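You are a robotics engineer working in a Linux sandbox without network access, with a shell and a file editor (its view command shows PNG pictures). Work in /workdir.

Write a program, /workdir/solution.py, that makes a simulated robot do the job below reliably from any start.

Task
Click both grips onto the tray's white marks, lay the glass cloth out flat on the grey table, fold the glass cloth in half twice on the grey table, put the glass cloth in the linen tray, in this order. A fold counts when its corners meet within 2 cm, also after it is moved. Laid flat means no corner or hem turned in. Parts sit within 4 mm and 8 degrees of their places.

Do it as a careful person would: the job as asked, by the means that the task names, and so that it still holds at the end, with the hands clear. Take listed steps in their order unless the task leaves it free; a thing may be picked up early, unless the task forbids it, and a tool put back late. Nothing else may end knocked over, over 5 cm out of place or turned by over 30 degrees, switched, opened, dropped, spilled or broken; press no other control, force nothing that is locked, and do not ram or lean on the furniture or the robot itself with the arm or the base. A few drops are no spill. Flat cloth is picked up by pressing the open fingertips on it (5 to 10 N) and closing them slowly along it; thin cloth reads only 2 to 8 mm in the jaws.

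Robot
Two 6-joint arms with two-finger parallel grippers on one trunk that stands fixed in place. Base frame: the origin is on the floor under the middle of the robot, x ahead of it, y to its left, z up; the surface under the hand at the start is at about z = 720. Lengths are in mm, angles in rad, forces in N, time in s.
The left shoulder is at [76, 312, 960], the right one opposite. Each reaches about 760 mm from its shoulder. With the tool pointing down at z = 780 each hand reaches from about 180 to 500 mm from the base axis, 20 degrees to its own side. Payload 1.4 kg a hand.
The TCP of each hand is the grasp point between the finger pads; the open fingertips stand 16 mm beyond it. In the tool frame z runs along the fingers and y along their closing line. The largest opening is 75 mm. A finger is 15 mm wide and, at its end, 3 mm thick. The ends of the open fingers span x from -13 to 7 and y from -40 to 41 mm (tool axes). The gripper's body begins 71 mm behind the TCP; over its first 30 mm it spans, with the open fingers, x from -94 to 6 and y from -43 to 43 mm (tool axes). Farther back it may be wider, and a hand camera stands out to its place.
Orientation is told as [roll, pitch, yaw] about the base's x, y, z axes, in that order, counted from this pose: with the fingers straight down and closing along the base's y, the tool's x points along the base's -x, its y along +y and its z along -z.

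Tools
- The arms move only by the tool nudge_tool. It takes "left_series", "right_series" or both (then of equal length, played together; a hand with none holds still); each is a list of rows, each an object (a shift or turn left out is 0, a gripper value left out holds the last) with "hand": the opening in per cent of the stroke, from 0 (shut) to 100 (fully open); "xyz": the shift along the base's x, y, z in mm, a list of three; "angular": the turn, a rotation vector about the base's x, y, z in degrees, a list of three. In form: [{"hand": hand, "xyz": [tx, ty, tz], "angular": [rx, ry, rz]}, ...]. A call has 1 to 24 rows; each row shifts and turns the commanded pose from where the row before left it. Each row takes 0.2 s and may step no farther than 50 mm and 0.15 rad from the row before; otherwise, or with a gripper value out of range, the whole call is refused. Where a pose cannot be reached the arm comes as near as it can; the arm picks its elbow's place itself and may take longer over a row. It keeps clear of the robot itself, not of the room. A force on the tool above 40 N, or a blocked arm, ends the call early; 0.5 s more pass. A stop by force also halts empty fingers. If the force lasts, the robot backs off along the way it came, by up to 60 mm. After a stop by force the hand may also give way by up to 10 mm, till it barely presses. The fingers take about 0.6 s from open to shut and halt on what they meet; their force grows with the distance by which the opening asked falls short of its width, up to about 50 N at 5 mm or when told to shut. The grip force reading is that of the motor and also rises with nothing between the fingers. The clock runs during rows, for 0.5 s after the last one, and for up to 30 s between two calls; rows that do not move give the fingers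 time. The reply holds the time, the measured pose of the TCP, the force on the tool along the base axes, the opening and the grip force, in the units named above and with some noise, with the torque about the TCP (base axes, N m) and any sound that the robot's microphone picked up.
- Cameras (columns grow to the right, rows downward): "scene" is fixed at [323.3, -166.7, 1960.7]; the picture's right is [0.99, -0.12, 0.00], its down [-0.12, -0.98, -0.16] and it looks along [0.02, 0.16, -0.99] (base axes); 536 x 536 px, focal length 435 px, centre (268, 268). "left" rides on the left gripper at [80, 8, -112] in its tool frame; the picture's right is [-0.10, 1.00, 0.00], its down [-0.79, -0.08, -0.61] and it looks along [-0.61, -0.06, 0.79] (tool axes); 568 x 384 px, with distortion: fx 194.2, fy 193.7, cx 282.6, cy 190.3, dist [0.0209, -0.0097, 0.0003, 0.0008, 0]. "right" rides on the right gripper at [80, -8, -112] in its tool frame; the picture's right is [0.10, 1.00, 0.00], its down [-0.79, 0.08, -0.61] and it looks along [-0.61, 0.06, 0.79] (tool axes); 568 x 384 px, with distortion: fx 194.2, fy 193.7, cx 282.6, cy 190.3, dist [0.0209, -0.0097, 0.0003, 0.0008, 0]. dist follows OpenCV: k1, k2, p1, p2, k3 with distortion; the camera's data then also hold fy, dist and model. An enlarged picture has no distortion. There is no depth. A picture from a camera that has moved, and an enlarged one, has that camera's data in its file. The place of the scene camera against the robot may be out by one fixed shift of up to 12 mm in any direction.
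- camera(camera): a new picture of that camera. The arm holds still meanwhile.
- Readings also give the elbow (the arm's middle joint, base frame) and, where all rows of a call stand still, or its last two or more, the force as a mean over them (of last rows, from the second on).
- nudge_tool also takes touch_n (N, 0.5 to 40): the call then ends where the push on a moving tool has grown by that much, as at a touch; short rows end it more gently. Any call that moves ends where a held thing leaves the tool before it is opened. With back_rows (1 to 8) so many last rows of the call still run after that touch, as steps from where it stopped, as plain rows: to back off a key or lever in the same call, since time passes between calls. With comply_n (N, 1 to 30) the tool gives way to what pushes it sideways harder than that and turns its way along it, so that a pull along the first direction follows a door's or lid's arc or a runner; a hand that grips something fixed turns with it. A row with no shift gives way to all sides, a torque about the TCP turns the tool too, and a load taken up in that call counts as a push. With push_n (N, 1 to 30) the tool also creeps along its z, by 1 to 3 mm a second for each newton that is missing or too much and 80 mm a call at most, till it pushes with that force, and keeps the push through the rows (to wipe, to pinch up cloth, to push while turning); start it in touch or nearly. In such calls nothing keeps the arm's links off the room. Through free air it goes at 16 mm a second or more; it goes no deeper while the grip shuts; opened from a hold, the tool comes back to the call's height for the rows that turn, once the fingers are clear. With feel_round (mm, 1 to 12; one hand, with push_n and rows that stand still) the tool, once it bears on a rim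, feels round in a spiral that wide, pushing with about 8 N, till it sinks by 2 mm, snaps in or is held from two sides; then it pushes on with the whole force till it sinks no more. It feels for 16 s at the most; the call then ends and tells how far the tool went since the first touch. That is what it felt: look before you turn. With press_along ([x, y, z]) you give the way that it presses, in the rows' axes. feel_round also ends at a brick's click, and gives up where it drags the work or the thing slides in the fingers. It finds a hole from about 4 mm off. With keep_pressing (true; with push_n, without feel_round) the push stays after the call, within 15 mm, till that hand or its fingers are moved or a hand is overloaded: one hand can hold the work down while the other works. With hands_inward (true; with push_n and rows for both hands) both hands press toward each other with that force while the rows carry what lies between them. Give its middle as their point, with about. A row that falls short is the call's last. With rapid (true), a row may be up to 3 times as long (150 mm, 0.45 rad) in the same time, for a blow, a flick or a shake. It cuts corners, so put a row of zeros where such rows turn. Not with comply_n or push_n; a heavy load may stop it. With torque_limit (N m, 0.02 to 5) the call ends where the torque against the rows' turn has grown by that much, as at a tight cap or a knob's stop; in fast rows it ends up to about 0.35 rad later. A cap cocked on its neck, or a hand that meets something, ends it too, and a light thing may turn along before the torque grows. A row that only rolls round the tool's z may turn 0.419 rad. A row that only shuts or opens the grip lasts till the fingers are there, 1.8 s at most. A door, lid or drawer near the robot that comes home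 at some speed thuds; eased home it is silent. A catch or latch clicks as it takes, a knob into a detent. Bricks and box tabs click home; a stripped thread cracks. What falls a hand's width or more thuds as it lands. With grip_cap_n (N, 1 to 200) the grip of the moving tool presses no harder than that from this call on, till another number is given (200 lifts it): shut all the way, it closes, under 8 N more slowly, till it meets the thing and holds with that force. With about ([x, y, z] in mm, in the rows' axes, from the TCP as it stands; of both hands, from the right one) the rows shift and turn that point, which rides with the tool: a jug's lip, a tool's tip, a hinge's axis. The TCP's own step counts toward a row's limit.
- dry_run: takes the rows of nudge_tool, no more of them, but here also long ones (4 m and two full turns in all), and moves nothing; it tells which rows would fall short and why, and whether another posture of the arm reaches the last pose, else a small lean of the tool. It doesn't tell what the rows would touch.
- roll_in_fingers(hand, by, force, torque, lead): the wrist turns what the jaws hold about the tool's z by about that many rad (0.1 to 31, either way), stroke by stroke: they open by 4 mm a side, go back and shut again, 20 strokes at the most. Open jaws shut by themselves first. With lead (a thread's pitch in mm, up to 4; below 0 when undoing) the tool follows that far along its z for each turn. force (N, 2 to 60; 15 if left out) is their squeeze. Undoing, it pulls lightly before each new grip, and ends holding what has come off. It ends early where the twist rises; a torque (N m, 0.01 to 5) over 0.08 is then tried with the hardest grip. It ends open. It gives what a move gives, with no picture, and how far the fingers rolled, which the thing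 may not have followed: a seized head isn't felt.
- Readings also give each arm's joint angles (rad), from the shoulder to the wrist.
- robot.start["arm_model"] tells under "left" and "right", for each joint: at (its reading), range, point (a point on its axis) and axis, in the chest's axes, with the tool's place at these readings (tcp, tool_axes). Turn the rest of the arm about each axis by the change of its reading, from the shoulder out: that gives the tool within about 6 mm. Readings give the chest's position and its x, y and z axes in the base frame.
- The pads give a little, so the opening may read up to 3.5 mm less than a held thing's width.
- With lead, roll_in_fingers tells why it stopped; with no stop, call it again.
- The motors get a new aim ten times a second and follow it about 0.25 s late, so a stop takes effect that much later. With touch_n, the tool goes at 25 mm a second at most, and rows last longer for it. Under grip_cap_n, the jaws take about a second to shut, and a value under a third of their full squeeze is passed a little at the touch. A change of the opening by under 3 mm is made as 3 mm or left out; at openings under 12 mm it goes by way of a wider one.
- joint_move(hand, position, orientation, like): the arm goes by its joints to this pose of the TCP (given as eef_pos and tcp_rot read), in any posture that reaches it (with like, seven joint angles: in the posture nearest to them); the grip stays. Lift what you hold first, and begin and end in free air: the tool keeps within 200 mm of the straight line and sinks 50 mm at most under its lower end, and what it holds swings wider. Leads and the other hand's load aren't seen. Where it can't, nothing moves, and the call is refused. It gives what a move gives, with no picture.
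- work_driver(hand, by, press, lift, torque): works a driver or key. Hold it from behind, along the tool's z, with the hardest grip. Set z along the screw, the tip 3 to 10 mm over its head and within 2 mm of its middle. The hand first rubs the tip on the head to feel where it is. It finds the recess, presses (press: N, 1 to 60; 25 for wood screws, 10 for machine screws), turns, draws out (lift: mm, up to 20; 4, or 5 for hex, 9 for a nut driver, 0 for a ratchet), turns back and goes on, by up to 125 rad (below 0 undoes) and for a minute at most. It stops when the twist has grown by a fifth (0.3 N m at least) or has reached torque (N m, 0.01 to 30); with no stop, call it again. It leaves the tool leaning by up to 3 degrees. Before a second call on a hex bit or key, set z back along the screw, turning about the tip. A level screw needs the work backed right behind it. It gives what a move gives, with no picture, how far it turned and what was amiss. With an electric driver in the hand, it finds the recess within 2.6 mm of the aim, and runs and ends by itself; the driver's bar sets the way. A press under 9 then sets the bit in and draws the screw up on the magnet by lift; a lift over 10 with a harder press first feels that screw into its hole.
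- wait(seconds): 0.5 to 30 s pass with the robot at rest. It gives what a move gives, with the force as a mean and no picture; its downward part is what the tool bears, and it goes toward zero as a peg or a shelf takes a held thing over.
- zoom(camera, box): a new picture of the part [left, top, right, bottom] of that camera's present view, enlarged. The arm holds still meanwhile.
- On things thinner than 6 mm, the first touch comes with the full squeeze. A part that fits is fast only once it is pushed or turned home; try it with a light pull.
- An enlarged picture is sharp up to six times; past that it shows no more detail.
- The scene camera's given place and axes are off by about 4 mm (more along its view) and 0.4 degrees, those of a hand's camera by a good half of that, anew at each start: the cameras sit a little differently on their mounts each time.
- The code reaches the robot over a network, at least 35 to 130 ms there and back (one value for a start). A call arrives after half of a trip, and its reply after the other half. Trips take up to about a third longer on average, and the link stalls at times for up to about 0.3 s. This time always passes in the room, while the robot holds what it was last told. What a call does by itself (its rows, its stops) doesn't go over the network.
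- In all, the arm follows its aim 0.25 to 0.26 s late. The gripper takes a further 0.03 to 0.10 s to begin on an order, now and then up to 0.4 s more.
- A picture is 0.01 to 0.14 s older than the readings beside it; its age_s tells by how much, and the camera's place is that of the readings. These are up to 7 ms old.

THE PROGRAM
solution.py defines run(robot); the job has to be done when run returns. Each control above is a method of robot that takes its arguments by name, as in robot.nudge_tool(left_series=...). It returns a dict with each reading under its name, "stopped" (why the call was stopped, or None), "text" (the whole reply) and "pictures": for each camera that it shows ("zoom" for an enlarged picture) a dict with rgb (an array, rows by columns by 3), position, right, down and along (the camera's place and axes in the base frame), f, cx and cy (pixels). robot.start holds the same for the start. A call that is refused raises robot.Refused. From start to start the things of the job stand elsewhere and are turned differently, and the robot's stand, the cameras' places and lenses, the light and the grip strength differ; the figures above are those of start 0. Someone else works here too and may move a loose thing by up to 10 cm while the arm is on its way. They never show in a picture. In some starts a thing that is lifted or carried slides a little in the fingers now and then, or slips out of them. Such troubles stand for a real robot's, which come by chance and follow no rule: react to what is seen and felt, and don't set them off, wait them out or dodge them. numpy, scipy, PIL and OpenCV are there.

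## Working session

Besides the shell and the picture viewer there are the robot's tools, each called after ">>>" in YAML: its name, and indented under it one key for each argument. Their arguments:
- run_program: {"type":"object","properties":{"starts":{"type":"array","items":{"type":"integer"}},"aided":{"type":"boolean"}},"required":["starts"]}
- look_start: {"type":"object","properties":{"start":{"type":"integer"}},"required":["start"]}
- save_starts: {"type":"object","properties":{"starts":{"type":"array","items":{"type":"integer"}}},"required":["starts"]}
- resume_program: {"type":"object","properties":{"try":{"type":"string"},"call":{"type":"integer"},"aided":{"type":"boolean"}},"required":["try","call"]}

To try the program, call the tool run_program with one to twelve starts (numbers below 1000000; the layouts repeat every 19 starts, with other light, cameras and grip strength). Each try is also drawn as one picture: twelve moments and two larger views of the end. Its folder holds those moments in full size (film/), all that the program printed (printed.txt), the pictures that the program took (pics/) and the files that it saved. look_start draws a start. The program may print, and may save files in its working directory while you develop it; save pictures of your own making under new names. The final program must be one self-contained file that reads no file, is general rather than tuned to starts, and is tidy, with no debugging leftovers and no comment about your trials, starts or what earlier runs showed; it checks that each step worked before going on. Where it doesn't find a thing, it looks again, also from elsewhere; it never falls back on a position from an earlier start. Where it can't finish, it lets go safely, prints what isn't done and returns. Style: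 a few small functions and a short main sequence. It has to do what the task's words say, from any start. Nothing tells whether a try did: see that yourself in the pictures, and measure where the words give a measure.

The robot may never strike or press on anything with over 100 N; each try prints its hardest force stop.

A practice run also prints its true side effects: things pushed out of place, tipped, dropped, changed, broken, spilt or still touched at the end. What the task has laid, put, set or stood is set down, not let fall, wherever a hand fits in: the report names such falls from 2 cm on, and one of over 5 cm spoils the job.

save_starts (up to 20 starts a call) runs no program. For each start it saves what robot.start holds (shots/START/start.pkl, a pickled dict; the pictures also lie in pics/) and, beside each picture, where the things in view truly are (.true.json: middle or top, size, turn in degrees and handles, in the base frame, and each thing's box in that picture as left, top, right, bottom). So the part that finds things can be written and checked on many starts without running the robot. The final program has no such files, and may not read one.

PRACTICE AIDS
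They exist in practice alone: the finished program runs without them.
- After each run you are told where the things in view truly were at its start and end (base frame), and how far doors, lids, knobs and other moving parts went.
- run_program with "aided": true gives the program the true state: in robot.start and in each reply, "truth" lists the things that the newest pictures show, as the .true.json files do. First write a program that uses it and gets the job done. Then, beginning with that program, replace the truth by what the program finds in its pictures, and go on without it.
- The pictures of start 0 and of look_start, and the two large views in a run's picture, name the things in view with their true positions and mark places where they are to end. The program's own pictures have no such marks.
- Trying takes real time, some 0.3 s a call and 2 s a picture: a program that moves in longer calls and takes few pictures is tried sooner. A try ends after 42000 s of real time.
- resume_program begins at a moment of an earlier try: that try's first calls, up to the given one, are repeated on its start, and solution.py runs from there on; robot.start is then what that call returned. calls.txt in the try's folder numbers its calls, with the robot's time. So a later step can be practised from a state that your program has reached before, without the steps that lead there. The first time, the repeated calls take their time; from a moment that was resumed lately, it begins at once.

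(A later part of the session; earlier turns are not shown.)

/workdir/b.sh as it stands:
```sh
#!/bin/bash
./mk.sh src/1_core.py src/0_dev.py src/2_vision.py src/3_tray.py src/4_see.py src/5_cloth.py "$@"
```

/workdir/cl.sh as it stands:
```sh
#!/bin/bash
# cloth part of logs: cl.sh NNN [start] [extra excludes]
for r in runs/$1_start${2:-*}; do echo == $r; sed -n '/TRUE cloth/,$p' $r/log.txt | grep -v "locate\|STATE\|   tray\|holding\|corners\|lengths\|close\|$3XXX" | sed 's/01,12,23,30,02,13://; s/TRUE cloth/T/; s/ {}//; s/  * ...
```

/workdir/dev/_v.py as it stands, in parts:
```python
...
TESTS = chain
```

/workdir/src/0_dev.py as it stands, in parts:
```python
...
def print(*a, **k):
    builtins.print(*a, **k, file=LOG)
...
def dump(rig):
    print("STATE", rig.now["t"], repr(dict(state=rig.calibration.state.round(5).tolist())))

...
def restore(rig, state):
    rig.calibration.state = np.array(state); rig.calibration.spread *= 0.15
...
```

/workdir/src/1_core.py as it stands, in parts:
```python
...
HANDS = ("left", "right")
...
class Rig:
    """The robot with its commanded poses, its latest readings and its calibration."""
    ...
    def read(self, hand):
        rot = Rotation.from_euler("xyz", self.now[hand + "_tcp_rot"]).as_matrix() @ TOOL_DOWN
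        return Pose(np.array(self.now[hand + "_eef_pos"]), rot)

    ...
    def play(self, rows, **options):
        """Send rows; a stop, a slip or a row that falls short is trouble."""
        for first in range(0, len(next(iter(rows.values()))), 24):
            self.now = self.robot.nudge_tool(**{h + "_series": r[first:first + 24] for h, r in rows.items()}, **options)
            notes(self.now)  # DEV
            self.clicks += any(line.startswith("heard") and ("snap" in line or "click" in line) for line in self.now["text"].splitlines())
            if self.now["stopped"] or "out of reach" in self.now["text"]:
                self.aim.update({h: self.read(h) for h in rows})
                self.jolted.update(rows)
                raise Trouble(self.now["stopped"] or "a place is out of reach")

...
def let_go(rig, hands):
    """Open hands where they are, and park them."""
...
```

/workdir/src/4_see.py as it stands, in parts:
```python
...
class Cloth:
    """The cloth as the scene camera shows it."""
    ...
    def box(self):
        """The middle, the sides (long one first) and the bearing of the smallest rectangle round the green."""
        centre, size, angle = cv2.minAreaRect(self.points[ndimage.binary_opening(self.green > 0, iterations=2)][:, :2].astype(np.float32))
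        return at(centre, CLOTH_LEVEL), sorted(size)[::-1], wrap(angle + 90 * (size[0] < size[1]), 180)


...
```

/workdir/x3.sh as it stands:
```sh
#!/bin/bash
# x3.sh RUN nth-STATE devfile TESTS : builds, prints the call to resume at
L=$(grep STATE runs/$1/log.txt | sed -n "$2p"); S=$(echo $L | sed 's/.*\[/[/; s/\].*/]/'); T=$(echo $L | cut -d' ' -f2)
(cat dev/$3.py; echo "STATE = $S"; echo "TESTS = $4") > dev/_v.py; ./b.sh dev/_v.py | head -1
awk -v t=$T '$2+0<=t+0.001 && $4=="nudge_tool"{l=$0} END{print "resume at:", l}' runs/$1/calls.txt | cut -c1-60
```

```bash
cd /workdir && cat src/2_vision.py src/4_see.py
```

```text
# ---------------------------------------------------------------- pictures

class View:
    """A picture, freed of distortion and colour cast, with its camera."""

    def __init__(self, picture):
        self.centre = np.array(picture["position"], float)
        self.axes = np.array([picture["right"], picture["down"], picture["along"]], float).T
        self.focal = np.array([picture["f"], picture.get("fy", picture["f"])])
        self.middle = np.array([picture["cx"], picture["cy"]]) - 0.5
        rgb = picture["rgb"]
        if "dist" in picture:
            lens = np.array([[self.focal[0], 0, self.middle[0]], [0, self.focal[1], self.middle[1]], [0, 0, 1]])
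            rgb = cv2.undistort(rgb, lens, np.array(picture["dist"], float))
        image = cv2.GaussianBlur(rgb.astype(np.float32), (0, 0), 0.7)
        some = image.reshape(-1, 3)[::5]
        grey = some[(np.ptp(some, axis=1) < 0.22 * some.max(1)) & (some.max(1) > 70)]
        cast = np.median(grey / grey.mean(1, keepdims=True), axis=0) if len(grey) > 200 else np.ones(3)
        self.image = (image / cast).astype(np.float32)
        self.scored = {None: self.image}

    def moved(self, pivot, change):
        """The same picture with its camera shifted, and turned about a pivot."""
        view, spin = copy.copy(self), turn(change[3:])
        view.centre, view.axes = pivot + change[:3] + spin @ (self.centre - pivot), spin @ self.axes
        return view

    def pixels(self, points):
        local = (np.asarray(points, float) - self.centre) @ self.axes
        return local[..., :2] / np.maximum(local[..., 2:], 1.0) * self.focal + self.middle

    def sample(self, points, score=None):
        """The picture's colours, or a score of them, at a two-dimensional array of points."""
        where = self.pixels(points).astype(np.float32)
        if score not in self.scored:
            self.scored[score] = score(self.image)
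        return cv2.remap(self.scored[score], where[..., 0], where[..., 1], cv2.INTER_LINEAR)


def grid(centre, half, degrees=0.0, step=1.0):
    """Level points round a centre, out to half[0] along a bearing and half[1] across it."""
    along, across = (np.arange(-reach, reach + step / 2, step) for reach in np.broadcast_to(half, 2))
    return centre + along[:, None, None] * heading(degrees) + across[None, :, None] * heading(degrees + 90)


def greenness(image):
    return (image[..., 1] - image[..., 0]) / (image[..., 1] + image[..., 0] + 20) - 0.09


def lightness(image):
    return image.mean(-1)


def saturation(image):
    return (image[..., 1] - image[..., 2]) / (image[..., 1] + image[..., 2] + 20)


def yellow_hue(image):
    red, green, blue = np.moveaxis(image, -1, 0)
    return np.minimum(saturation(image) - 0.07, (0.4 * (green - blue) - np.abs(red - 1.08 * green)) / (green + 20))


def tray_colour(image):
    colours = image[yellow_hue(image) > 0]
    if len(colours) < 500:
        raise Trouble("the tray is not in sight")
    return np.median(colours[colours[:, 1] > 0.75 * np.percentile(colours[:, 1], 95)], axis=0)


def yellowness(image):
    _, green, blue = tray_colour(image)
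    return np.minimum(2 * yellow_hue(image), 0.4 * ((image[..., 1] - image[..., 2]) / (green - blue) - 0.4))


def darkness(image):
    return np.minimum(0.58 - image[..., 1] / tray_colour(image)[1], 0.32 - saturation(image))


def biggest(mask):
    labels, count = ndimage.label(mask)
    return labels == 1 + np.argmax(np.bincount(labels.ravel())[1:]) if count else mask


def borders(score):
    """Where a score changes sign: places as (column, row), and unit normals that point uphill."""
    inside = score > 0
    rows, cols = np.nonzero(inside & ~ndimage.binary_erosion(inside, border_value=1))
    slopes = np.gradient(cv2.GaussianBlur(np.tanh(12 * score), (0, 0), 1.5))
    normals = np.c_[slopes[1][rows, cols], slopes[0][rows, cols]]
    normals /= norm(normals, axis=1, keepdims=True) + 1e-9
    return np.c_[cols, rows] - 0.45 * normals, normals


def clear_of_fingers(view, pose, width, places):
    """Which places of a hand's picture are neither at its margin nor at the gripper."""
    tip = view.pixels(pose.pos + TIP * pose.rot[:, 2])
    across, below = (places - tip).T
    inside = (places > 5).all(1) & (places < np.array(view.image.shape[1::-1]) - 6).all(1)
    return inside & ((below < -8) | (np.abs(across) > 0.72 * width + 20 + 1.05 * below))


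def drawn(view, points, tangents):
    """An anticlockwise outline as a view shows it: places and inward normals."""
    places = view.pixels(points)
    along = view.pixels(points + tangents) - places
    return places, np.c_[along[:, 1], -along[:, 0]] / (norm(along, axis=1, keepdims=True) + 1e-9)


def align(places, normals, draw, prior, blur=1.0):
    """Fit draw(change) -> (places, normals) to seen borders: the change, its covariance, the number that fit."""
    root = np.linalg.cholesky(prior)
    guess = np.zeros(len(root))
    for gate in (40, 28, 20, 14, 10, 7, 5, 4, 3, 2.5, 2, 2):
        model, front = draw(root @ guess)
        weight = 2.0 * gate + 4
        far, near = cKDTree(np.c_[model, weight * front]).query(np.c_[places, weight * normals])
        miss = ((places - model[near]) * front[near]).sum(1)
        trust = (far < 1.5 * gate + 4) / (1 + (2.5 * miss / gate) ** 2) ** 2 / (blur * (1.0 + gate)) ** 2
        slopes = np.array([((draw(root @ guess + 0.01 * way)[0] - model)[near] * front[near]).sum(1) * 100 for way in root.T])
        certainty = (slopes * trust) @ slopes.T + np.eye(len(root))
        guess += np.linalg.solve(certainty, (slopes * trust) @ miss - guess)
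    return root @ guess, root @ np.linalg.solve(certainty, root.T), int(((np.abs(miss) < 1.5) & (far < 7)).sum())



# ---------------------------------------------------------------- seeing the cloth

CLOTH_LEVEL = TABLE + 2
LONG, SHORT = 492.0, 338.0
STRIPE, PERIOD = 14.0, 84.5  # white stripes run along the long side, the first one on its very edge

Corner = namedtuple("Corner", "score place inward hand hemmed")
Corner.__doc__ = "A corner that lies open. Looking inward along its short edge, it is on the side of that hand."


def side_of(hand):
    return 1 if hand == "left" else -1


def box_means(image, step):
    """A function that gives, for each cell, the mean over a box at given distances (mm) from it."""
    pad = int(100 / step)
    sums = cv2.integral(np.pad(image.astype(np.float32), pad, mode="edge"))

    def mean(rows, cols):
        (top, bottom), (left, right) = (sorted(round(mm / step) + pad for mm in span) for span in (rows, cols))
        part = lambda row, col: sums[row:row + image.shape[0], col:col + image.shape[1]]
        return (part(bottom, right) - part(top, right) - part(bottom, left) + part(top, left)) / ((bottom - top) * (right - left))

    return mean


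def find_corners(view, centre, half, bearings, step=2.0, by_stripe=0.5):
    """Corners of the cloth: a square green patch with bare table beyond it, told apart by the nearest stripe."""
    found = []
    for inward in bearings:
        points = grid(at(centre, CLOTH_LEVEL), half, inward, step)
        green, light = box_means(view.sample(points, greenness) > 0, step), box_means(view.sample(points, lightness) + 1, step)
        for hand in HANDS:
            way = -side_of(hand) * np.array([1, 1])
            square = (green((0, 12), way * (0, 44)) + green((0, 16), way * (0, 10)) - 1 - green((-10, 0), way * (0, 44))
                      - 2 * green((-26, -10), way * (-10, 44)) - green((-10, 16), way * (-10, 0)))
            bare = np.maximum(light((-26, -18), way * (2, 42)), light((-12, -2), way * (-12, -4)))
            hem = light((-10, -4), way * (2, 42)) / bare - 1
            stripe = green((20, 58), way * (2, 30)) - green((72, 82), way * (2, 30))
            for hemmed, score in ((True, square - 5 * np.maximum(0.09 - hem, 0)), (False, square - by_stripe * (1 - stripe) - 5 * np.maximum(hem - 0.05, 0))):
                for cell in np.argwhere((score > 0.6) & (score == ndimage.maximum_filter(score, 9))):
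                    place = points[tuple(cell)] - step / 2 * (heading(inward) + heading(inward + 90)) - hemmed * STRIPE * heading(inward)
                    found.append(Corner(score[tuple(cell)], place, wrap(inward), hand, hemmed))
    best = []
    for corner in sorted(found, key=lambda corner: -corner.score):
        if all(norm(corner.place - other.place) > 30 for other in best):
            best.append(corner)
    return best


class Cloth:
    """The cloth as the scene camera shows it."""

    def __init__(self, rig, centre=(480, -20), half=(330, 540)):
        points = grid(at(centre, CLOTH_LEVEL), half, step=3)
        green = rig.look(centre, max(half)).sample(points, greenness) > 0
        green = biggest(ndimage.binary_dilation(ndimage.binary_opening(green), iterations=4)) & green
        if green.sum() < 500:
            raise Trouble("the cloth is not in sight")
        low, high = points[green].min(0), points[green].max(0)
        self.middle, self.half = (low + high) / 2, (high - low)[:2] / 2 + 45
        self.view = rig.look(self.middle, self.half.max())
        self.points = grid(self.middle, self.half)
        self.green = self.view.sample(self.points, greenness)
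        self.mask = self.silhouette()
        save("cloth", (self.view.sample(self.points) * np.where(self.mask & ~ndimage.binary_erosion(self.mask), 0, 1)[..., None])[::-1, ::-1]); true_corners(rig)  # DEV

    def silhouette(self):
        """Green, and what is next to it and lighter than the table."""
        green = biggest(ndimage.binary_dilation(self.green > 0, iterations=10)) & (self.green > 0)
        gap, colours = ndimage.distance_transform_edt(~green), self.view.sample(self.points)
        light = lightness(colours)
        table = (gap > 22) & (np.ptp(colours, axis=2) < 0.15 * light) & (light > 0.6 * np.median(light[gap > 22]))
        ground = ndimage.gaussian_filter(light * table, 20) / (ndimage.gaussian_filter(table * 1.0, 20) + 1e-6)
        mask = ndimage.binary_closing(green | (gap < 18) & (light > 1.07 * ground), iterations=3)
        return biggest(ndimage.binary_opening(ndimage.binary_fill_holes(mask), iterations=2))

    def outline(self, view):
        """The borders of the green, for a cloth that lies level."""
        places, normals = borders(self.green)
        points = self.points[0, 0] + np.c_[places[:, ::-1], np.zeros(len(places))]
        return points, np.c_[normals[:, 0], -normals[:, 1], np.zeros(len(places))]

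    def corners(self):
        found = find_corners(self.view, self.middle, norm(self.half), range(0, 360, 6))
        print("   corners", [(round(float(k.score), 2), k.place[:2].astype(int).tolist(), int(k.inward), k.hand, k.hemmed) for k in found])  # DEV
        return found

    def flat_corners(self):
        """The near and the far corner on each hand's side, if the cloth lies flat and square to the robot."""
        corners = self.corners()
        near, far = corner_pair(corners, 0), corner_pair(corners, 180)
        if near and far:
            ring = np.array([near["left"].place, near["right"].place, far["left"].place, far["right"].place])
            sides, diagonals = norm(ring - np.roll(ring, -1, 0), axis=1), norm(ring[:2] - ring[2:], axis=1)
            area = (self.green > 0).sum() / (LONG * (SHORT - 4 * STRIPE))
            print("   flat?", sides, diagonals, round(area, 3))  # DEV
            if np.abs(sides - [LONG, SHORT] * 2).max() < 22 and np.ptp(diagonals) < 35 and area > 0.93:
                return {"left": ring[[0, 3]], "right": ring[[1, 2]]}

    def middle_line(self, near, far):
        """The ends of the line that halves the stripes, judged where these lie smoothest."""
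        points = grid((near + far) / 2, (SHORT / 2, LONG / 2 + 25), bearing(far - near))
        green = ndimage.binary_opening(self.view.sample(points, greenness) > 0, iterations=2)
        first, last = green.argmax(1), green.shape[1] - 1 - green[:, ::-1].argmax(1)
        rows = np.nonzero(green.sum(1) > 0.9 * LONG)[0]
        lengths = (last - first)[rows]
        fit = np.polyfit(rows, (first + last)[rows] / 2, 1, w=1 / (1 + ((np.percentile(lengths, 80) - lengths) / 4) ** 2))
        print("   lengths", lengths[::25], "middles", ((first + last)[rows] / 2 - np.polyval(fit, rows))[::25], np.polyval(fit, [0, SHORT]) - (green.shape[1] - 1) / 2)  # DEV
        across = heading(bearing(far - near) + 90)
        return [end + (np.polyval(fit, row) - (green.shape[1] - 1) / 2) * across for end, row in ((near, 0), (far, SHORT))]

    def box(self):
        """The middle, the sides (long one first) and the bearing of the smallest rectangle round the green."""
        centre, size, angle = cv2.minAreaRect(self.points[ndimage.binary_opening(self.green > 0, iterations=2)][:, :2].astype(np.float32))
        return at(centre, CLOTH_LEVEL), sorted(size)[::-1], wrap(angle + 90 * (size[0] < size[1]), 180)


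def corner_pair(corners, degrees):
    """The corners of a long edge for both hands, where the cloth lies beyond that edge toward a bearing."""
    turned = [corner for corner in corners if abs(wrap(corner.inward - degrees)) < 50]
    for first in turned:
        for second in turned:
            apart = (first.place - second.place) @ heading(degrees + 90) * side_of(first.hand)
            if first.score > 0.8 and first.hand != second.hand and first.hemmed == second.hemmed and apart > 150:
                return {first.hand: first, second.hand: second}
```

```bash
cd /workdir && cat src/5_cloth.py src/6_main.py
```

```text
# ---------------------------------------------------------------- taking hold of the cloth

TOUCH = TABLE + TIP  # the TCP's height when the fingertips stand on the table
PINCH = 34.0  # the opening with which a corner's pinch begins
INSET = (23.0, 11.0)  # from a corner to its pinch: along the long edge, and inward
NEAR_EDGE = 315.0  # where the spread cloth is to begin, clear of the trunk


def sight_tray(rig, tray):
    """Learn both arms' errors from the tray, in postures like those for the cloth."""
    for hand in HANDS:
        for across, z, degrees, lean in ((-190, 880, 40, 25), (-170, 830, 15, 30)):
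            place = tray.point(-110, across, z)
            rig.travel({hand: holding(rig, hand, np.r_[max(place[0], 335), place[1:]], facing(degrees, lean))})
            rig.locate(hand, tray.outline, yellowness)
        park(rig, [hand])


def leaning(rig, hand, place, degrees, leans=(20, 27, 34, 41, 47, 10, 0, -10)):
    """The tool at a place with the first lean that reaches it."""
    for lean in leans:
        pose = Pose(place, facing(degrees, lean))
        if rig.reaches(hand, pose) and rig.reaches(hand, pose, 12 * UP) and rig.reaches(hand, raised(pose, 90)):
            return pose
    raise Trouble("a place on the cloth is out of reach")


def tilted(rot, way, degrees):
    """A tool's orientation with the wrist tipped along a level way."""
    return turn(np.radians(degrees) * np.cross(UP, way)) @ rot


def holding(rig, hand, place, rot, way=heading(180)):
    """The pose at a place, tilted along a way or leant as little as the reach needs."""
    for tilt, lean in sorted(product(range(-42, 46, 7), range(-25, 46, 5)), key=lambda change: 2 * change[0] ** 2 + change[1] ** 2):
        pose = Pose(place, tilted(rot, way, tilt) @ turn([0.0, -np.radians(lean), 0.0]))
        if rig.reaches(hand, pose):
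            if tilt or lean: print("      holding", hand, place, tilt, lean)  # DEV
            return pose
    raise Trouble("a place for the cloth is out of reach")


def through(*stages):
    return {h: [stage[h] for stage in stages] for h in stages[0]}


def gather(rig, goals, force):
    """Shut the pressing fingers slowly."""
    for _ in range(6):
        with suppress(Trouble):  # a call may end as the cloth shifts under the fingers
            rig.press(goals, force)
            return rig.jaws(list(goals), *np.arange(max(rig.width(h) for h in goals) - 7, 11.5, -7), 0)
    raise Trouble("the fingers would not shut")


def pinch(rig, goals, layers=1, force=10):
    """Press the open fingertips on the cloth, gather it between them and lift it a little."""
    rig.settle({h: raised(goal, 9) for h, goal in goals.items()}, within=1.1)
    rig.move({h: raised(goal, 1) for h, goal in goals.items()}, step=8)
    before = {h: rig.pose(h) for h in goals}  # DEV
    gather(rig, goals, force)
    for h in goals: print("   pinch", h, "off", before[h].pos - goals[h].pos, rig.pose(h).pos - goals[h].pos, "tilt", np.degrees([before[h].rot[2, 1], rig.pose(h).rot[2, 1]]), "F", rig.now[h + "_contact_force"][2], "w", rig.width(h))  # DEV
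    rig.move({h: [goal, raised(goal, 25)] for h, goal in goals.items()}, step=15)
    print("   widths", [rig.width(h) for h in goals])  # DEV
    if min(rig.width(h) for h in goals) < 1.9 * layers - 1.1:
        raise Trouble("a pinch did not take")


def approach(rig, cloth, goals, opening):
    """Come over a cloth that lies level, and match the hands' pictures to it."""
    rig.jaws(list(goals), opening)
    rig.travel({h: holding(rig, h, goal.pos + 120 * UP, goal.rot) for h, goal in goals.items()})
    for hand in goals:
        rig.locate(hand, cloth.outline, greenness)
    rig.move({h: raised(goal, 50) for h, goal in goals.items()})
    for hand in goals:
        rig.locate(hand, cloth.outline, greenness)


def corner_pose(rig, hand, corner):
    place = corner.place - side_of(corner.hand) * INSET[0] * heading(corner.inward + 90) + INSET[1] * heading(corner.inward)
    return leaning(rig, hand, at(place, TOUCH), corner.inward)


def pinch_corners(rig, corners):
    """Pinch a corner with each of the given hands, after a close look at it."""
    rig.jaws(list(corners), PINCH)
    above = {h: corner_pose(rig, h, corner) for h, corner in corners.items()}
    rig.travel({h: raised(pose, 90) for h, pose in above.items()})
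    rig.move({h: raised(pose, 60) for h, pose in above.items()})
    goals = {}
    for hand, corner in corners.items():
        view = rig.glance(hand)
        seen = find_corners(view, corner.place, 90, corner.inward + np.arange(-12, 13, 3), step=1.0)
        print("   close", hand, [(round(float(k.score), 2), (k.place - corner.place)[:2].round(1).tolist(), int(k.inward), k.hand, k.hemmed) for k in seen]); save("close", view.image)  # DEV
        seen = [other for other in seen if other[3:] == corner[3:] and norm(other.place - corner.place) < 30]
        if not seen:
            raise Trouble("the corner is no longer there")
        goals[hand] = corner_pose(rig, hand, seen[0])
    pinch(rig, goals)


def release(rig, goals, outward, pleat=21.0, sweep=0.0):
    """Open the fingers just over the table while they move outward, so that the pinched pleat falls flat."""
    rig.move({h: raised(goal, 5) for h, goal in goals.items()}, step=10)
    rows = {h: [{"hand": 100 * 2 * pleat * share / STROKE, "xyz": (pleat / 3 * outward[h]).tolist()} for share in (1 / 3, 2 / 3, 1)] + [{}] for h in goals}
    rig.aim.update({h: Pose(rig.aim[h].pos + pleat * outward[h], rig.aim[h].rot) for h in goals})
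    rig.play(rows)
    rig.move({h: [holding(rig, h, goal.pos + (pleat + sweep) * outward[h] + height * UP, goal.rot) for height in (6, 55)] for h, goal in goals.items()}, step=15)
    park(rig, list(goals))


# ---------------------------------------------------------------- spreading

def draw_out(rig, hand, corner, target):
    """Draw a corner low over the table to another place."""
    pinch_corners(rig, {hand: corner})
    end = leaning(rig, hand, at(target, TOUCH), 0)
    rig.move({hand: raised(end, 12)}, step=20)
    release(rig, {hand: end}, {hand: side_of(corner.hand) * heading(90)})


def tighten(rig, stage, span, most):
    """Draw the hands apart till the cloth holds them back; gives the span that keeps it just taut."""
    for span in np.arange(span + 12, most, 12):
        rig.move(stage(span), step=10)
        reached = (rig.pose("left").pos - rig.pose("right").pos)[1]
        if span - reached > 14:
            break
    print("   span", span, round(reached, 1))  # DEV
    return reached + 5


def hang_and_lay(rig, corners, middle):
    """Lift the cloth by two corners till it hangs free, and draw it down over the table."""
    pinch_corners(rig, corners)

    def both(x, z, lean, span):
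        return {h: Pose(np.array([x, middle + side_of(h) * span / 2, z]), facing(0, lean)) for h in HANDS}

    high, end, span = TOUCH + SHORT, NEAR_EDGE + INSET[1], LONG - 2 * INSET[0] - PINCH - 30
    far = next(x for x in range(int(end + SHORT + 60), 400, -10) if all(rig.reaches(h, pose) for h, pose in both(x + 8, high, 82, span).items()))
    rig.move(through(both(430, TOUCH + 170, 45, span - 20), both(540, high, 68, span), both(far, high, 82, span)), step=25)
    span = tighten(rig, lambda span: both(far, high, 82, span), span, LONG - 20)
    rig.move(through(both(end + 40, TOUCH + 25, 28, span), both(end, TOUCH + 8, 15, span)), step=20)
    release(rig, both(end, TOUCH, 15, span), {h: side_of(h) * heading(90) for h in HANDS})


def spread_further(rig, cloth, middle):
    """Take one step toward a flat cloth."""
    corners = corner_pair(cloth.corners(), 0)
    if not corners:
        raise Trouble("no two corners lie open")
    left = corners["left"]
    if norm(left.place - corners["right"].place) < 300:
        target = left.place + 130 * heading(left.inward + 135)
        draw_out(rig, "right", left, (max(target[0], 350), target[1]))
    else:
        hang_and_lay(rig, corners, middle)


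# ---------------------------------------------------------------- folding

def line_pose(rig, hand, end, inward, degrees):
    """The pinch at one end of a line, as near to that end as the arm gets."""
    for inset in (14, 22, 30, 38):
        with suppress(Trouble):
            return leaning(rig, hand, at(end + inset * inward, TOUCH), degrees)
    raise Trouble("the cloth's middle is out of reach")


def first_fold(rig, cloth, flat, tray_edge):
    """Lift the line across the stripes till both halves hang together, and draw them down to the left.

    The hands stand one behind the other, so the near one pinches first and leans aside."""
    near, far = cloth.middle_line(*(flat["left"] + flat["right"]) / 2)
    line, way, opening = bearing(far - near), heading(90), 60.0
    left, right = line_pose(rig, "left", near, heading(line), line), line_pose(rig, "right", far, -heading(line), line)
    rig.travel({"right": Pose(np.array([540.0, far[1] - 215, 870.0]), facing(0, 25))})
    approach(rig, cloth, {"left": left}, opening)
    pinch(rig, {"left": left})
    rig.move({"left": holding(rig, "left", left.pos + 12 * UP, tilted(facing(line, 14), way, 35), way)}, step=15)
    approach(rig, cloth, {"right": right}, opening)
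    pinch(rig, {"right": right})
    rots, span = {"left": facing(0, 14), "right": turn(np.radians(-line) * UP) @ right.rot}, norm(left.pos - right.pos) + 4

    def both(centre, height):
        share = min(height / 245, 1.0)
        tilts = {"left": 15 + 37 * share, "right": -26 * share}
        return {h: holding(rig, h, at(centre - side_of(h) * span / 2 * heading(0), TOUCH + height), tilted(rots[h], way, tilts[h]), way) for h in HANDS}

    end = np.array([455.0, np.clip(tray_edge - 60, 0, 60), 0.0])
    rig.move(through(both((left.pos + right.pos) / 2, 140), both(end - 200 * way, 260), both(end - 320 * way, 245)), step=20)
    peek(rig)  # DEV
    rig.move(through(*(both(end - back * way, height) for back, height in ((270, 202), (210, 190), (130, 115), (22, 22), (0, 9)))), step=15)
    peek(rig)  # DEV
    release(rig, both(end, 3), dict.fromkeys(HANDS, way), 28)


def sweep_pose(rig, hand, place, inward, roll, leans):
    """The tool astride an edge, with its outer finger lower so that it runs along the table under all layers."""
    goal = leaning(rig, hand, at(place, TOUCH + 1), inward - 90 * side_of(hand), leans)
    return Pose(goal.pos, tilted(goal.rot, -heading(inward), roll))


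def far_corner(rig, hand, near, guess):
    """The strip's far corner on a hand's side, as that hand's camera shows it."""
    view = rig.glance(hand)
    seen = [corner for corner in find_corners(view, guess, 130, near.inward + 180 + np.arange(-18, 19, 3), step=1.0) if corner.hand != hand]
    print("   far", hand, [(round(float(k.score), 2), k.place[:2].round(1).tolist(), int(k.inward), k.hand, k.hemmed) for k in seen]); save("peek", view.image)  # DEV
    if not seen:
        raise Trouble("the strip's far corner is not in sight")
    return seen[0].place + (seen[0].hemmed - (not near.hemmed)) * STRIPE * heading(seen[0].inward)


def second_fold(rig, cloth):
    """Sweep up both layers at the strip's near corners, lay them on the far ones and pat their hem down."""
    near = corner_pair(cloth.corners(), 0)
    if not near:
        raise Trouble("the strip's corners are not in sight")
    inset = {"left": -25.0, "right": 20.0}

    def along_edge(ends):
        line = bearing(ends["left"] - ends["right"]) - 90
        return line, {h: at(ends[h], TOUCH) + inset[h] * heading(line + 90) for h in HANDS}

    def both(forward, height, taut=0.0):
        return {h: holding(rig, h, places[h] + forward * heading(line) + taut * side_of(h) * heading(line + 90) + height * UP, facing(line - 90 * side_of(h), 20)) for h in HANDS}

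    line, places = along_edge({h: corner.place for h, corner in near.items()})
    goals = {h: sweep_pose(rig, h, places[h] + 19 * heading(line), line, 3, (20, 27, 10)) for h in HANDS}
    approach(rig, cloth, goals, 52)
    pinch(rig, goals, layers=2)
    rig.move(through(both(9, 60, 2), both(4, 195, 2), both(4, 125, 2), both(44, 115, 2)), step=15)
    line, places = along_edge({h: far_corner(rig, h, near[h], at(places[h] + 180 * heading(line), CLOTH_LEVEL)) for h in HANDS})
    rig.move(through(both(-94, 85), both(-66, 45)), step=15)
    rig.settle(both(-54, 14), within=2, tries=2)
    peek(rig, "right")  # DEV
    rig.jaws(HANDS, 14, 30, 30)
    rig.move(through(both(0, 12), both(0, 35)), step=10)
    peek(rig, "right")  # DEV
    rig.jaws(HANDS, 0)
    rig.move(through(both(-18, 35), both(-16, 20), both(-9, 8)), step=10)
    rig.press(both(-7, 3), 5)
    rig.move(through(both(-7, 8), both(-7, 60)), step=10)
    park(rig)


# ---------------------------------------------------------------- putting it away

def swivel(rig, cloth, target):
    """Turn the folded cloth under the right hand's open fingertips, till its loose corners are toward the robot."""
    centre, _, line = cloth.box()
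    line = wrap(line - 45, 180) + 45
    path = [leaning(rig, "right", at(centre, TOUCH + 4) + share * at(target - centre[:2], 0), (1 - share) * line, (0, 10, 20)) for share in np.linspace(0, 1, 5)]
    approach(rig, cloth, {"right": path[0]}, 72)
    rig.settle({"right": raised(path[0], 11)}, within=1.5)
    rig.press({"right": path[0]}, 5)
    rig.move({"right": path[1:]}, step=12, load=5 * UP)
    rig.unload(["right"])
    rig.move({"right": raised(rig.pose("right"), 40)}, step=15)
    park(rig, ["right"])


def stow(rig, cloth, tray):
    """Sweep up all four layers at their loose end, let them hang, and draw them down into the tray."""
    centre, size, line = cloth.box()
    way = heading(line)
    goal = sweep_pose(rig, "left", centre - (size[0] / 2 - 29) * way + 12 * heading(line - 90), line, 4.5, (0, 10, 20))
    rig.travel({"right": Pose(np.array([340.0, -335.0, 1020.0]), facing(0, 28))})
    approach(rig, cloth, {"left": goal}, STROKE)
    pinch(rig, {"left": goal}, layers=4, force=13)
    peek(rig)  # DEV

    def carried(place, degrees, tilt):
        return holding(rig, "left", place, tilted(turn(np.radians(degrees - line) * UP) @ goal.rot, -heading(degrees), tilt))

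    def over(along, height, tilt):
        return carried(tray.point(along, -8, FLOOR + TIP + height), tray.yaw, tilt)

    rig.move({"left": [carried(goal.pos + 35 * way + 100 * UP, line, 5), carried(goal.pos + 130 * way + 265 * UP, line, 15), over(60, 270, 15), over(125, 255, 15)]}, step=20)
    peek(rig)  # DEV
    rig.move({"left": [over(120, 200, 15), over(82, 170, 10), over(-48, 30, 0), over(-78, 10, -4)]}, step=15)
    peek(rig)  # DEV
    release(rig, {"left": over(-78, 3, -4)}, {"left": -heading(tray.yaw)}, 28)


# ---------------------------------------------------------------- the job

def fold_and_stow(rig):
    """Look at the cloth and take the step that its shape calls for, till it lies folded in the tray."""
    sight_tray(rig, find_tray(rig))
    folds = 0
    for _ in range(9):
        try:
            tray, cloth = find_tray(rig), Cloth(rig)
            dump(rig)  # DEV
            centre, size, line = cloth.box()
            print("   box", centre, np.array(size), round(line, 1), "folds", folds)  # DEV
            if folds == 2 and np.abs(np.array(size) - (250, 152)).max() < 25:
                if tray.level_under(centre) == FLOOR:
                    return
                if abs(line) > 20:
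                    swivel(rig, cloth, np.array([430.0, min(tray.right_edge() - 110, -15)]))
                else:
                    stow(rig, cloth, tray)
            elif folds and np.abs(np.array(size) - (318, 250)).max() < 25:
                folds = 2
                second_fold(rig, cloth)
            elif flat := cloth.flat_corners():
                folds = 1
                first_fold(rig, cloth, flat, tray.right_edge())
            else:
                if folds: raise SystemError  # DEV
                folds = 0
                spread_further(rig, cloth, min(-100, tray.right_edge() - 283))
        except Trouble as trouble:
            print(f"Looking again: {trouble}.")
            let_go(rig, HANDS)
        except SystemError: break  # DEV
    raise Trouble("the cloth is not folded in the tray")


def run(robot):
    rig = Rig(robot)
    try:
        park(rig)
        fit_grips(rig)
        fold_and_stow(rig)
    except Trouble as trouble:
        builtins.print("FAILED", trouble)  # DEV
        let_go(rig, HANDS)
```

```bash
cd /workdir && cat dev/q1.py; cat src/3_tray.py
```

```text
PINCH = 60.0
INSET = (41.0, 15.0)
PLEAT = 41.0
def zoomed(rig, hands, tag=""):
    for h in hands:
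        save("peek", rig.robot.zoom(camera=h, box=[170, 70, 400, 225])["pictures"]["zoom"]["rgb"])
    rig.glance("left"); c = np.array(true_things(rig, "glass cloth")[0]["own_corners"])
    print("  ", tag, [rig.pose(h).pos.round().astype(int).tolist() for h in hands], c.astype(int).tolist(), "0-1", (c[0] - c[1]).astype(int), "3-2", (c[3] - c[2]).astype(int))

def pinch(rig, goals, layers=1, force=10):
    rig.settle({h: raised(goal, 9) for h, goal in goals.items()}, within=1.1)
    rig.move({h: raised(goal, 1) for h, goal in goals.items()}, step=8)
    before = {h: rig.pose(h) for h in goals}  # DEV
    gather(rig, goals, force)
    for h in goals: print("   pinch", h, "off", before[h].pos - goals[h].pos, rig.pose(h).pos - goals[h].pos, "tilt", np.degrees([before[h].rot[2, 1], rig.pose(h).rot[2, 1]]), "F", rig.now[h + "_contact_force"][2], "w", rig.width(h))  # DEV
    for h in goals: rig.stands_at(h, TOUCH + layers)
    rig.move({h: [Pose(at(rig.pose(h).pos, TOUCH + up), goal.rot) for up in (0, 25)] for h, goal in goals.items()}, step=15)
    print("   widths", [rig.width(h) for h in goals]); zoomed(rig, goals, "pinched")  # DEV
    if min(rig.width(h) for h in goals) < 1.9 * layers - 1.1:
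        raise Trouble("a pinch did not take")

def release(rig, goals, outward, force=4):
    rig.settle({h: raised(goal, 8) for h, goal in goals.items()}, within=2, tries=2)
    rig.move({h: raised(goal, 1) for h, goal in goals.items()}, step=8)
    rig.press(goals, force); zoomed(rig, goals, "down")
    openings = np.array([14, 24, 34, 44, 46])
    ends = {h: Pose(goal.pos + 22 * outward[h], goal.rot) for h, goal in goals.items()}
    rig.move({h: [Pose(goal.pos + (w - 2) / 2 * outward[h], goal.rot) for w in openings] for h, goal in goals.items()}, load=force * UP, openings=openings)
    show(rig, "opened", goals); zoomed(rig, goals, "opened")
    rig.move({h: [end, raised(end, 50)] for h, end in ends.items()}, step=12)
    park(rig, list(goals))

def hang_and_lay(rig, corners, middle):
    pinch_corners(rig, corners)
    def both(x, z, lean, span):
        return {h: Pose(np.array([x, middle + side_of(h) * span / 2, z]), facing(0, lean)) for h in HANDS}
    high, end, span = TOUCH + SHORT, NEAR_EDGE + INSET[1], LONG - 2 * INSET[0] - PLEAT - 24
    far = next(x for x in range(int(end + SHORT + 60), 400, -10) if all(rig.reaches(h, pose) for h, pose in both(x + 8, high, 82, span).items()))
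    rig.move(through(both(430, TOUCH + 170, 45, span - 20), both(540, high, 68, span), both(far, high, 82, span)), step=25)
    span = tighten(rig, lambda span: both(far, high, 82, span), span, LONG - 20)
    rig.move(through(both(end + 40, TOUCH + 25, 28, span), both(end, TOUCH + 8, 15, span)), step=20)
    release(rig, both(end, TOUCH, 15, span), {h: side_of(h) * heading(90) for h in HANDS})

def lay_fold(rig, cloth, middle):
    held = corner_pair(cloth.corners(), 0)
    pinch_corners(rig, held)
    def both(x, height, lean, span):
        return {h: holding(rig, h, np.array([x, middle + side_of(h) * span / 2, TOUCH + height]), facing(0, lean)) for h in HANDS}
    span = LONG - 2 * INSET[0] - PLEAT - 24
    rig.move(through(both(400, 170, 25, span), both(440, 335, 40, span), both(345, 335, 35, span)), step=22)
    span = tighten(rig, lambda span: both(345, 335, 35, span), span, LONG - 20)
    zoomed(rig, [], "hang")
    rig.move(through(both(400, 295, 35, span), both(575, 175, 30, span)), step=15); zoomed(rig, [], "away")
    rig.move(through(both(510, 160, 20, span), both(430, 85, 10, span)), step=15)
    free = {}
    for h in HANDS:
        view = rig.glance(h); save("peek", view.image)
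        guess = np.array([360, middle + side_of(h) * LONG / 2, CLOTH_LEVEL])
        seen = [k for k in find_corners(view, guess, 70, np.arange(-18, 19, 3), step=1.0, by_stripe=0) if k.hand == h]
        print("   free", h, [(round(float(k.score), 2), k.place[:2].round(1).tolist(), int(k.inward), k.hand, k.hemmed) for k in seen])
        free[h] = seen[0].place + (seen[0].hemmed - (not held[h].hemmed)) * STRIPE * heading(seen[0].inward)
    zoomed(rig, [], "look")
    line = bearing(free["left"] - free["right"]) - 90
    centre = (free["left"] + free["right"]) / 2 + INSET[1] * heading(line)
    def over(forward, height):
        return {h: Pose(at(centre + forward * heading(line) + side_of(h) * span / 2 * heading(line + 90), TOUCH + height), facing(line, 15)) for h in HANDS}
    rig.move(over(22, 35), step=12)
    release(rig, over(0, 1), {h: side_of(h) * heading(line + 90) for h in HANDS})

def chain(rig, middle=-100):
    for _ in range(4):
        try:
            cloth = Cloth(rig); dump(rig)
            if cloth.flat_corners():
                return lay_fold(rig, cloth, middle)
            spread_further(rig, cloth, middle)
        except Trouble as t:
            print("trouble", t); let_go(rig, HANDS)

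def run(robot):
    rig = Rig(robot)
    restore(rig, STATE)
    try:
        TESTS(rig)
    except (Trouble, IndexError, TypeError) as t:
        builtins.print("FAILED", repr(t))
        let_go(rig, HANDS)
    print("   box", Cloth(rig).box()); dump(rig)


# ---------------------------------------------------------------- the tray and its grips

FLOOR, RIM, WALL = TABLE + 5, TABLE + 40, 4.0
GRIP_LENGTH, GRIP_WIDTH, GRIP_HEIGHT = 80.0, 14.0, 22.0
SLOT = 12.0  # how far a grip goes down over the rim
GRASP = 20.0  # from a held grip's foot up to the TCP
CARRY = RIM + GRASP + 9
NEAR, FAR = -1, 1


class Tray(namedtuple("Tray", "centre yaw bare")):
    """The tray's place, and the sides whose white marks are in view."""

    HALF = np.array([165.0, 125.0])

    def point(self, along, across, z):
        return at(self.centre, z) + along * heading(self.yaw) + across * heading(self.yaw + 90)

    def local(self, places):
        return (places - at(self.centre, 0)) @ np.c_[heading(self.yaw), heading(self.yaw + 90)]

    def mark(self, side):
        return self.point(side * (self.HALF[0] - WALL / 2), 0, RIM)

    def right_edge(self):
        return min(self.point(end * self.HALF[0], -self.HALF[1], 0)[1] for end in (NEAR, FAR))

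    def level_under(self, place):
        """The height at which a grip's foot stands there."""
        beyond = (np.abs(self.local(place)) - self.HALF).max()
        return FLOOR if beyond < -8 else TABLE if beyond > 6 else RIM - SLOT + 2

    def outline(self, view):
        """The yellow silhouette: the rim where a wall is seen from within, else the wall's shaded foot, and the marks' ends."""
        radius, points, tangents = 20.0, [], []
        for quarter, signs in enumerate(((1, 1), (-1, 1), (-1, -1), (1, -1))):
            hub, start = self.point(*(self.HALF - radius) * signs, 0), self.yaw + 90 * quarter
            steps = [(angle, 0.0) for angle in range(0, 90, 6)] + [(90, run) for run in np.arange(0, 2 * (self.HALF[quarter % 2] - radius), 2.0)]
            points += [hub + radius * heading(start + angle) + run * heading(start + 180) for angle, run in steps]
            tangents += [heading(start + angle + 90) for angle, _ in steps]
        points, tangents = np.array(points), np.array(tangents)
        points[:, 2] = np.where(np.cross(tangents, view.centre - points)[:, 2] > 0, RIM - 1, TABLE + 9)
        yellow = np.abs(self.local(points)[:, 1]) > GRIP_LENGTH / 2 + 6
        pieces = [(points[yellow], tangents[yellow])]
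        for side in self.bare:
            for end in (-1, 1):
                over = np.array([self.point(side * (self.HALF[0] - min(run, WALL)), end * GRIP_LENGTH / 2, RIM - max(run - WALL, 0)) for run in range(14)])
                pieces.append((over[:-1], -side * end * np.diff(over, axis=0)))
        return [np.vstack(part) for part in zip(*pieces)]


def find_tray(rig, bare=()):
    points = grid(at((450, 250), RIM), 400, step=4)
    yellow = biggest(ndimage.binary_opening(rig.look(points[100, 100], 400).sample(points, yellowness) > 0, iterations=2))
    if yellow.sum() * 16 < 2 * Tray.HALF.prod():
        raise Trouble("the tray is not in sight")
    centre, size, angle = cv2.minAreaRect(points[yellow][:, :2].astype(np.float32))
    rough = np.r_[centre, wrap(angle + 90 * (size[0] < size[1]), 180)]
    view = rig.look(centre, 210)

    def tray(change):
        return Tray(rough[:2] + change[:2], rough[2] + change[2], tuple(bare))

    change = align(*borders(yellowness(view.image)), lambda c: drawn(view, *tray(c).outline(view)), np.diag([15.0, 15.0, 5.0]) ** 2)[0]
    print("   tray", tray(change).centre, round(tray(change).yaw, 2), [(t["centre"], t["yaw"] + 90) for t in true_things(rig, "linen tray") if "centre" in t])  # DEV
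    return tray(change)


def find_grips(view, centre, half):
    """The middles and bearings of dark bars of a grip's size."""
    points = grid(centre, half, step=0.5)
    dark = view.sample(points, darkness)
    labels, count = ndimage.label(ndimage.binary_opening(dark > 0, iterations=7))
    found = []
    for label in range(1, count + 1):
        blob = points[labels == label]
        spreads, axes = np.linalg.eigh(np.cov(blob[:, :2].T))
        width, length = np.sqrt(12 * np.abs(spreads))
        if 10 < width < 32 and 68 < length < 100 and len(blob) / 4 > 0.85 * width * length and np.percentile(dark[labels == label], 85) > 0.12:
            print("      grip", blob.mean(0), round(width, 1), round(length, 1), round(bearing(axes[:, 1]), 1), round(np.percentile(dark[labels == label], 85), 2))  # DEV
            found.append((blob.mean(0), bearing(axes[:, 1])))
    return found


def astride(rig, place, line):
    """The left tool upright at a place, set to close across a line."""
    poses = [Pose(place, facing(wrap(line + 90, 180) - 90 + half)) for half in (0, 180)]
    poses = [pose for pose in poses if rig.reaches("left", pose) and rig.reaches("left", raised(pose, 30))]
    if not poses:
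        raise Trouble("a place on the tray is out of reach")
    return min(poses, key=lambda pose: abs(rig.arms["left"].solve(pose)[0][5]) + 0.2 * norm(turn_between(pose.rot, rig.pose("left").rot)))


def holds(rig, width):
    return abs(rig.width("left") - width + 1) < 2.5


def grasp(rig, goal, width):
    """Come down astride a thing of that width and shut the fingers on it."""
    rig.jaws(["left"], 34)
    rig.settle({"left": raised(goal, 26)}, within=2)
    rig.settle({"left": goal}, within=2, tries=1)
    rig.jaws(["left"], 0)
    if not holds(rig, width):
        raise Trouble("the fingers did not get hold")


def pick_grip(rig, tray, centre, line):
    """Take a grip by its middle and lift it just over the rim's height."""
    foot = tray.level_under(centre)
    goal = astride(rig, at(centre, foot + GRASP), line)
    rig.jaws(["left"], 60)
    for height in (100, 55):
        rig.travel({"left": raised(goal, height)})
        view = rig.locate("left", tray.outline, yellowness)
    seen = [grip for grip in find_grips(view, at(centre, foot + GRIP_HEIGHT / 2), 70) if norm((grip[0] - centre)[:2]) < 20]
    if not seen:
        raise Trouble("the grip is no longer there")
    centre, line = seen[0]
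    goal = Pose(at(centre, foot + GRASP), turn(np.radians(wrap(line - bearing(goal.rot[:, 0]), 180)) * UP) @ goal.rot)
    grasp(rig, goal, GRIP_WIDTH)
    rig.move({"left": Pose(at(centre, CARRY), goal.rot)}, step=20)


def held_middle(view, pose):
    """How far the middle of the held grip lies from the TCP, judged by its sides and its end under the camera."""
    line = bearing(-pose.rot[:, 0])
    top = grid(pose.pos - 27 * heading(line) + (GRIP_HEIGHT - GRASP - 1) * UP, (6, 16), line, 0.25)
    dark = biggest(view.sample(top, darkness) > 0)
    if abs(dark.mean() * 32 - GRIP_WIDTH) > 4:
        raise Trouble("the grip does not lie straight in the fingers")
    across = (top[dark].mean(0) - pose.pos) @ heading(line + 90)
    foot = grid(pose.pos - 40 * heading(line) + across * heading(line + 90) - GRASP * UP, (25, 16), line, 0.25)
    ends = np.where(biggest(view.sample(foot, darkness) > 0), (foot - pose.pos) @ heading(line), 0.0).min(0)
    along = np.sort(ends)[12] + GRIP_LENGTH / 2
    print("      held", round(along, 1), round(across, 1), "width", round(dark.mean() * 32, 1))  # DEV
    return along * heading(line) + across * heading(line + 90)


def mark_middle(view, tray, side, line):
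    """The middle of a white mark, judged by its end under the camera."""
    colours = view.sample(grid(tray.mark(side) - GRIP_LENGTH / 2 * heading(line) - UP, (15, 0.5), line, 0.25)).mean(1)
    whiteness = colours[:, 2] / (colours[:, 1] + 1)
    bare, white = np.median(whiteness[:12]), np.median(whiteness[-12:])
    print("      mark", round(15 - 30 * np.mean(whiteness > (bare + white) / 2), 1), round(bare, 2), round(white, 2))  # DEV
    if white - bare < 0.15:
        raise Trouble("the white mark is not in sight")
    return tray.mark(side) + (15 - 30 * np.mean(whiteness > (bare + white) / 2)) * heading(line)


def line_up(rig, tray, side):
    """Bring the held grip over a mark; gives the pose in which it would sit home."""
    over = astride(rig, at(tray.mark(side), CARRY), tray.yaw + 90)
    rig.travel({"left": Pose(over.pos - 45 * side * heading(tray.yaw), over.rot)})
    view, along = rig.locate("left", tray.outline, yellowness), -over.rot[:, 0]
    seat = mark_middle(view, tray, side, bearing(along)) - held_middle(view, rig.pose("left")) + (GRASP - SLOT) * UP
    rig.settle({"left": Pose(seat + (SLOT + 7) * UP, over.rot)}, within=2.5)
    before = rig.pose("left").pos
    rig.locate("left", tray._replace(bare=[other for other in tray.bare if other != side]).outline, yellowness)
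    return Pose(seat + along * (along @ (rig.pose("left").pos - before)), over.rot)


def slot_on(rig, seat):
    """Lower the held grip over the rim; where it lands on the rim's top, try a little to each side."""
    for offset in (0, 1.4, -1.4, 2.8, -2.8):
        goal = Pose(seat.pos + offset * seat.rot[:, 1], seat.rot)
        rig.settle({"left": raised(goal, SLOT + 4)}, within=0.8)
        rig.glance("left"); true_grips(rig, "over")  # DEV
        for force in (2, 9):
            rig.press({"left": raised(goal, 5)}, force)
            print(f"      in {offset} {force}", rig.pose('left').pos - goal.pos)  # DEV
            if rig.pose("left").pos[2] < seat.pos[2] + 0.6 * SLOT:
                return goal
    raise Trouble("the grip would not go over the rim")


def press_home(rig, seat, clicks):
    """Press till the grip snaps, which it does only right on its mark."""
    for offset in (0, 2.5, -2.5, 5, -5):
        goal = Pose(seat.pos + offset * seat.rot[:, 0], seat.rot)
        if rig.clicks == clicks:
            rig.settle({"left": raised(goal, 5)}, within=1.2, tries=3)
        with suppress(Trouble):
            for force in (9, 16, 22, 27):
                if rig.clicks == clicks:
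                    rig.press({"left": goal}, force)
                    print(f"      press {offset} {force}", rig.pose('left').pos - goal.pos, rig.now["left_contact_force"][2])  # DEV


def fit_grip(rig, tray, side):
    """Take the nearest loose grip and click it on; one that will not go on is stood back in the tray."""
    grips = find_grips(rig.look(tray.centre, 270), at(tray.centre, FLOOR + GRIP_HEIGHT / 2), 260)
    loose = [grip for grip in grips if all(norm(grip[0] - tray.mark(done)) > 45 for done in (NEAR, FAR) if done not in tray.bare)]
    if not loose:
        raise Trouble("no loose grip is in sight")
    pick_grip(rig, tray, *min(loose, key=lambda grip: (tray.level_under(grip[0]) == TABLE, norm(grip[0] - tray.mark(side)))))
    clicks, why = rig.clicks, "the grip did not snap on"
    try:
        press_home(rig, slot_on(rig, line_up(rig, tray, side)), clicks)
    except Trouble as trouble:
        why = str(trouble)
    if rig.clicks == clicks:
        if holds(rig, GRIP_WIDTH):
            places = at(rig.pose("left").pos, CARRY), tray.point(0, 0, CARRY), tray.point(0, 0, FLOOR + GRASP)
            rig.move({"left": [Pose(place, rig.pose("left").rot) for place in places]}, step=15)
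        raise Trouble(why)


def slide_tray(rig, tray, shift):
    """Slide the tray straight ahead or back by its left wall."""
    goal = astride(rig, tray.point(-50, Tray.HALF[1] - WALL / 2, RIM + 4), tray.yaw)
    rig.jaws(["left"], 34)
    rig.travel({"left": raised(goal, 60)})
    rig.locate("left", tray.outline, yellowness)
    grasp(rig, goal, WALL)
    rig.settle({"left": Pose(goal.pos + shift * heading(0), goal.rot)}, within=4, tries=2)


def shift_needed(rig, tray, side, margin):
    """How far ahead the tray has to go for a mark to be within reach by a margin."""
    for shift in range(0, 200, 5):
        with suppress(Trouble):
            astride(rig, at(tray.mark(side), CARRY) + side * (margin - shift) * heading(0), tray.yaw + 90)
            return -side * shift
    raise Trouble("the tray is out of reach")


def fit_grips(rig):
    """Click on the near grip and then the far one. The tray is slid so that each mark is within reach, and put back."""
    bare, shifted = [NEAR, FAR], 0.0
    for _ in range(14):
        try:
            tray = find_tray(rig, bare)
            true_grips(rig)  # DEV
            shift = shift_needed(rig, tray, bare[0], 12) and shift_needed(rig, tray, bare[0], 25) if bare else -shifted
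            if shift:
                slide_tray(rig, tray, shift)
                shifted += shift
            elif bare:
                fit_grip(rig, tray, bare[0])
                bare.pop(0)
            else:
                return
        except Trouble as trouble:
            print(f"Looking again: {trouble}.")
        let_go(rig, ["left"])
    raise Trouble("the grips would not go on")
```

```bash
cd /workdir && cat > x4.py <<'E'
#!/usr/bin/env python3
# x4.py devfile TESTS RUN:n [RUN:n ...] : builds with these states (picked by time), prints the calls to resume at
import sys, re, subprocess
dev, tests, *specs = sys.argv[1:]
states = {}
for spec in specs:
    run, n = spec.split(":")
    lines = [l for l in open(f"runs/{run}/log.txt") if l.startswith("STATE")]
    line = lines[int(n) - 1 if int(n) > 0 else int(n)]
    t = float(line.split()[1]); state = eval(line[line.index("["):line.rindex("]") + 1])
    best = None
    for l in open(f"runs/{run}/calls.txt"):
        p = l.split()
        try:
            if float(p[1]) <= t + 0.001 and p[3] == "nudge_tool": best = p
        except (ValueError, IndexError): pass
    states[t] = state
    print(run, "resume at", best[:4])
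open("dev/_v.py", "w").write(open(f"dev/{dev}.py").read() + f"\nSTATES = {states}\nTESTS = {tests}\n" + '''
def run(robot):
    rig = Rig(robot)
    restore(rig, STATES[min(STATES, key=lambda t: abs(t - rig.now["t"]))])
    try:
        TESTS(rig)
    except (Trouble, IndexError, TypeError, StopIteration) as t:
        import traceback; print(traceback.format_exc()[-600:])
        builtins.print("FAILED", repr(t))
        let_go(rig, HANDS)
    print("   box", Cloth(rig).box()); dump(rig)
''')
print(subprocess.run(["./b.sh", "dev/_v.py"], capture_output=True, text=True).stdout.split("\n")[0])
E
chmod +x x4.py
./x4.py q1 "lambda rig: lay_fold(rig, Cloth(rig), -100)" 064_start3:4 064_start9:4 064_start12:3; ./cl.sh 064 3 | head -20
```

```text
064_start3 resume at ['188', '216.8', 's', 'nudge_tool']
064_start9 resume at ['215', '290.6', 's', 'nudge_tool']
064_start12 resume at ['164', '196.7', 's', 'nudge_tool']
built
== runs/064_start3
 T [[434, -104, 721], [576, -128, 721], [482, -250, 743], [325, -310, 722]] 0.3 784.0 [144. 155.6 169.4 233.1 155.3 310. ]
 box [ 486.6 -247.4 722. ] [295. 195.1] 62.0 folds 0
 pinch right off [ 1.3 -0.3 5.1] [-1. -2.3 2.6] tilt [ 0.1 -1.4] F 14.0 w 2.2
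 widths [2.2]
 T [[381, 50, 721], [564, -44, 721], [485, -239, 727], [323, -316, 722]] 0.46 763.0 [205.7 210.5 179.4 370.6 307.2 363.4]
 box [ 478.8 -181.8 722. ] [419.1 243.3] 81.8 folds 0
 pinch left off [ 0.7 -1.1 5.2] [-3.2 -1.5 -2.6] tilt [-0.2 0.1] F 12.3 w 2.2
 pinch right off [ 1.2 -0.2 2.4] [-0.4 -2.7 0.6] tilt [ 0.3 -0.6] F 13.3 w 0.0
 widths [2.2, 0.0]
Looking again: a pinch did not take.
 T [[382, 57, 721], [564, -44, 721], [485, -239, 727], [325, -314, 722]] 0.47 762.0 [208.1 210.5 176.8 375.4 313.5 360.6]
 box [ 477.9 -177.6 722. ] [427.1 243.8] 83.2 folds 0
 pinch right off [1.7 0.3 1.9] [-0. 0.5 -0.4] tilt [ 0.1 -0.1] F 11.4 w 2.2
 pinch left off [ 0.5 -0.2 3. ] [-3.6 -0.1 -2.6] tilt [0. 0.] F 11.7 w 3.9
 widths [2.2, 2.2]
 span 442.0 427.2
 T [[321, 140, 721], [645, 135, 721], [651, -353, 721], [333, -339, 721]] 0.96 735.0 [324. 488. 318.3 479.2 593.3 567.5]
 box [ 494.2 -112.4 722. ] [496.8 323.1] -89.3 folds 0
 flat? [478.3 328.4 488.8 321.3] [594.5 570.2] 0.968
```

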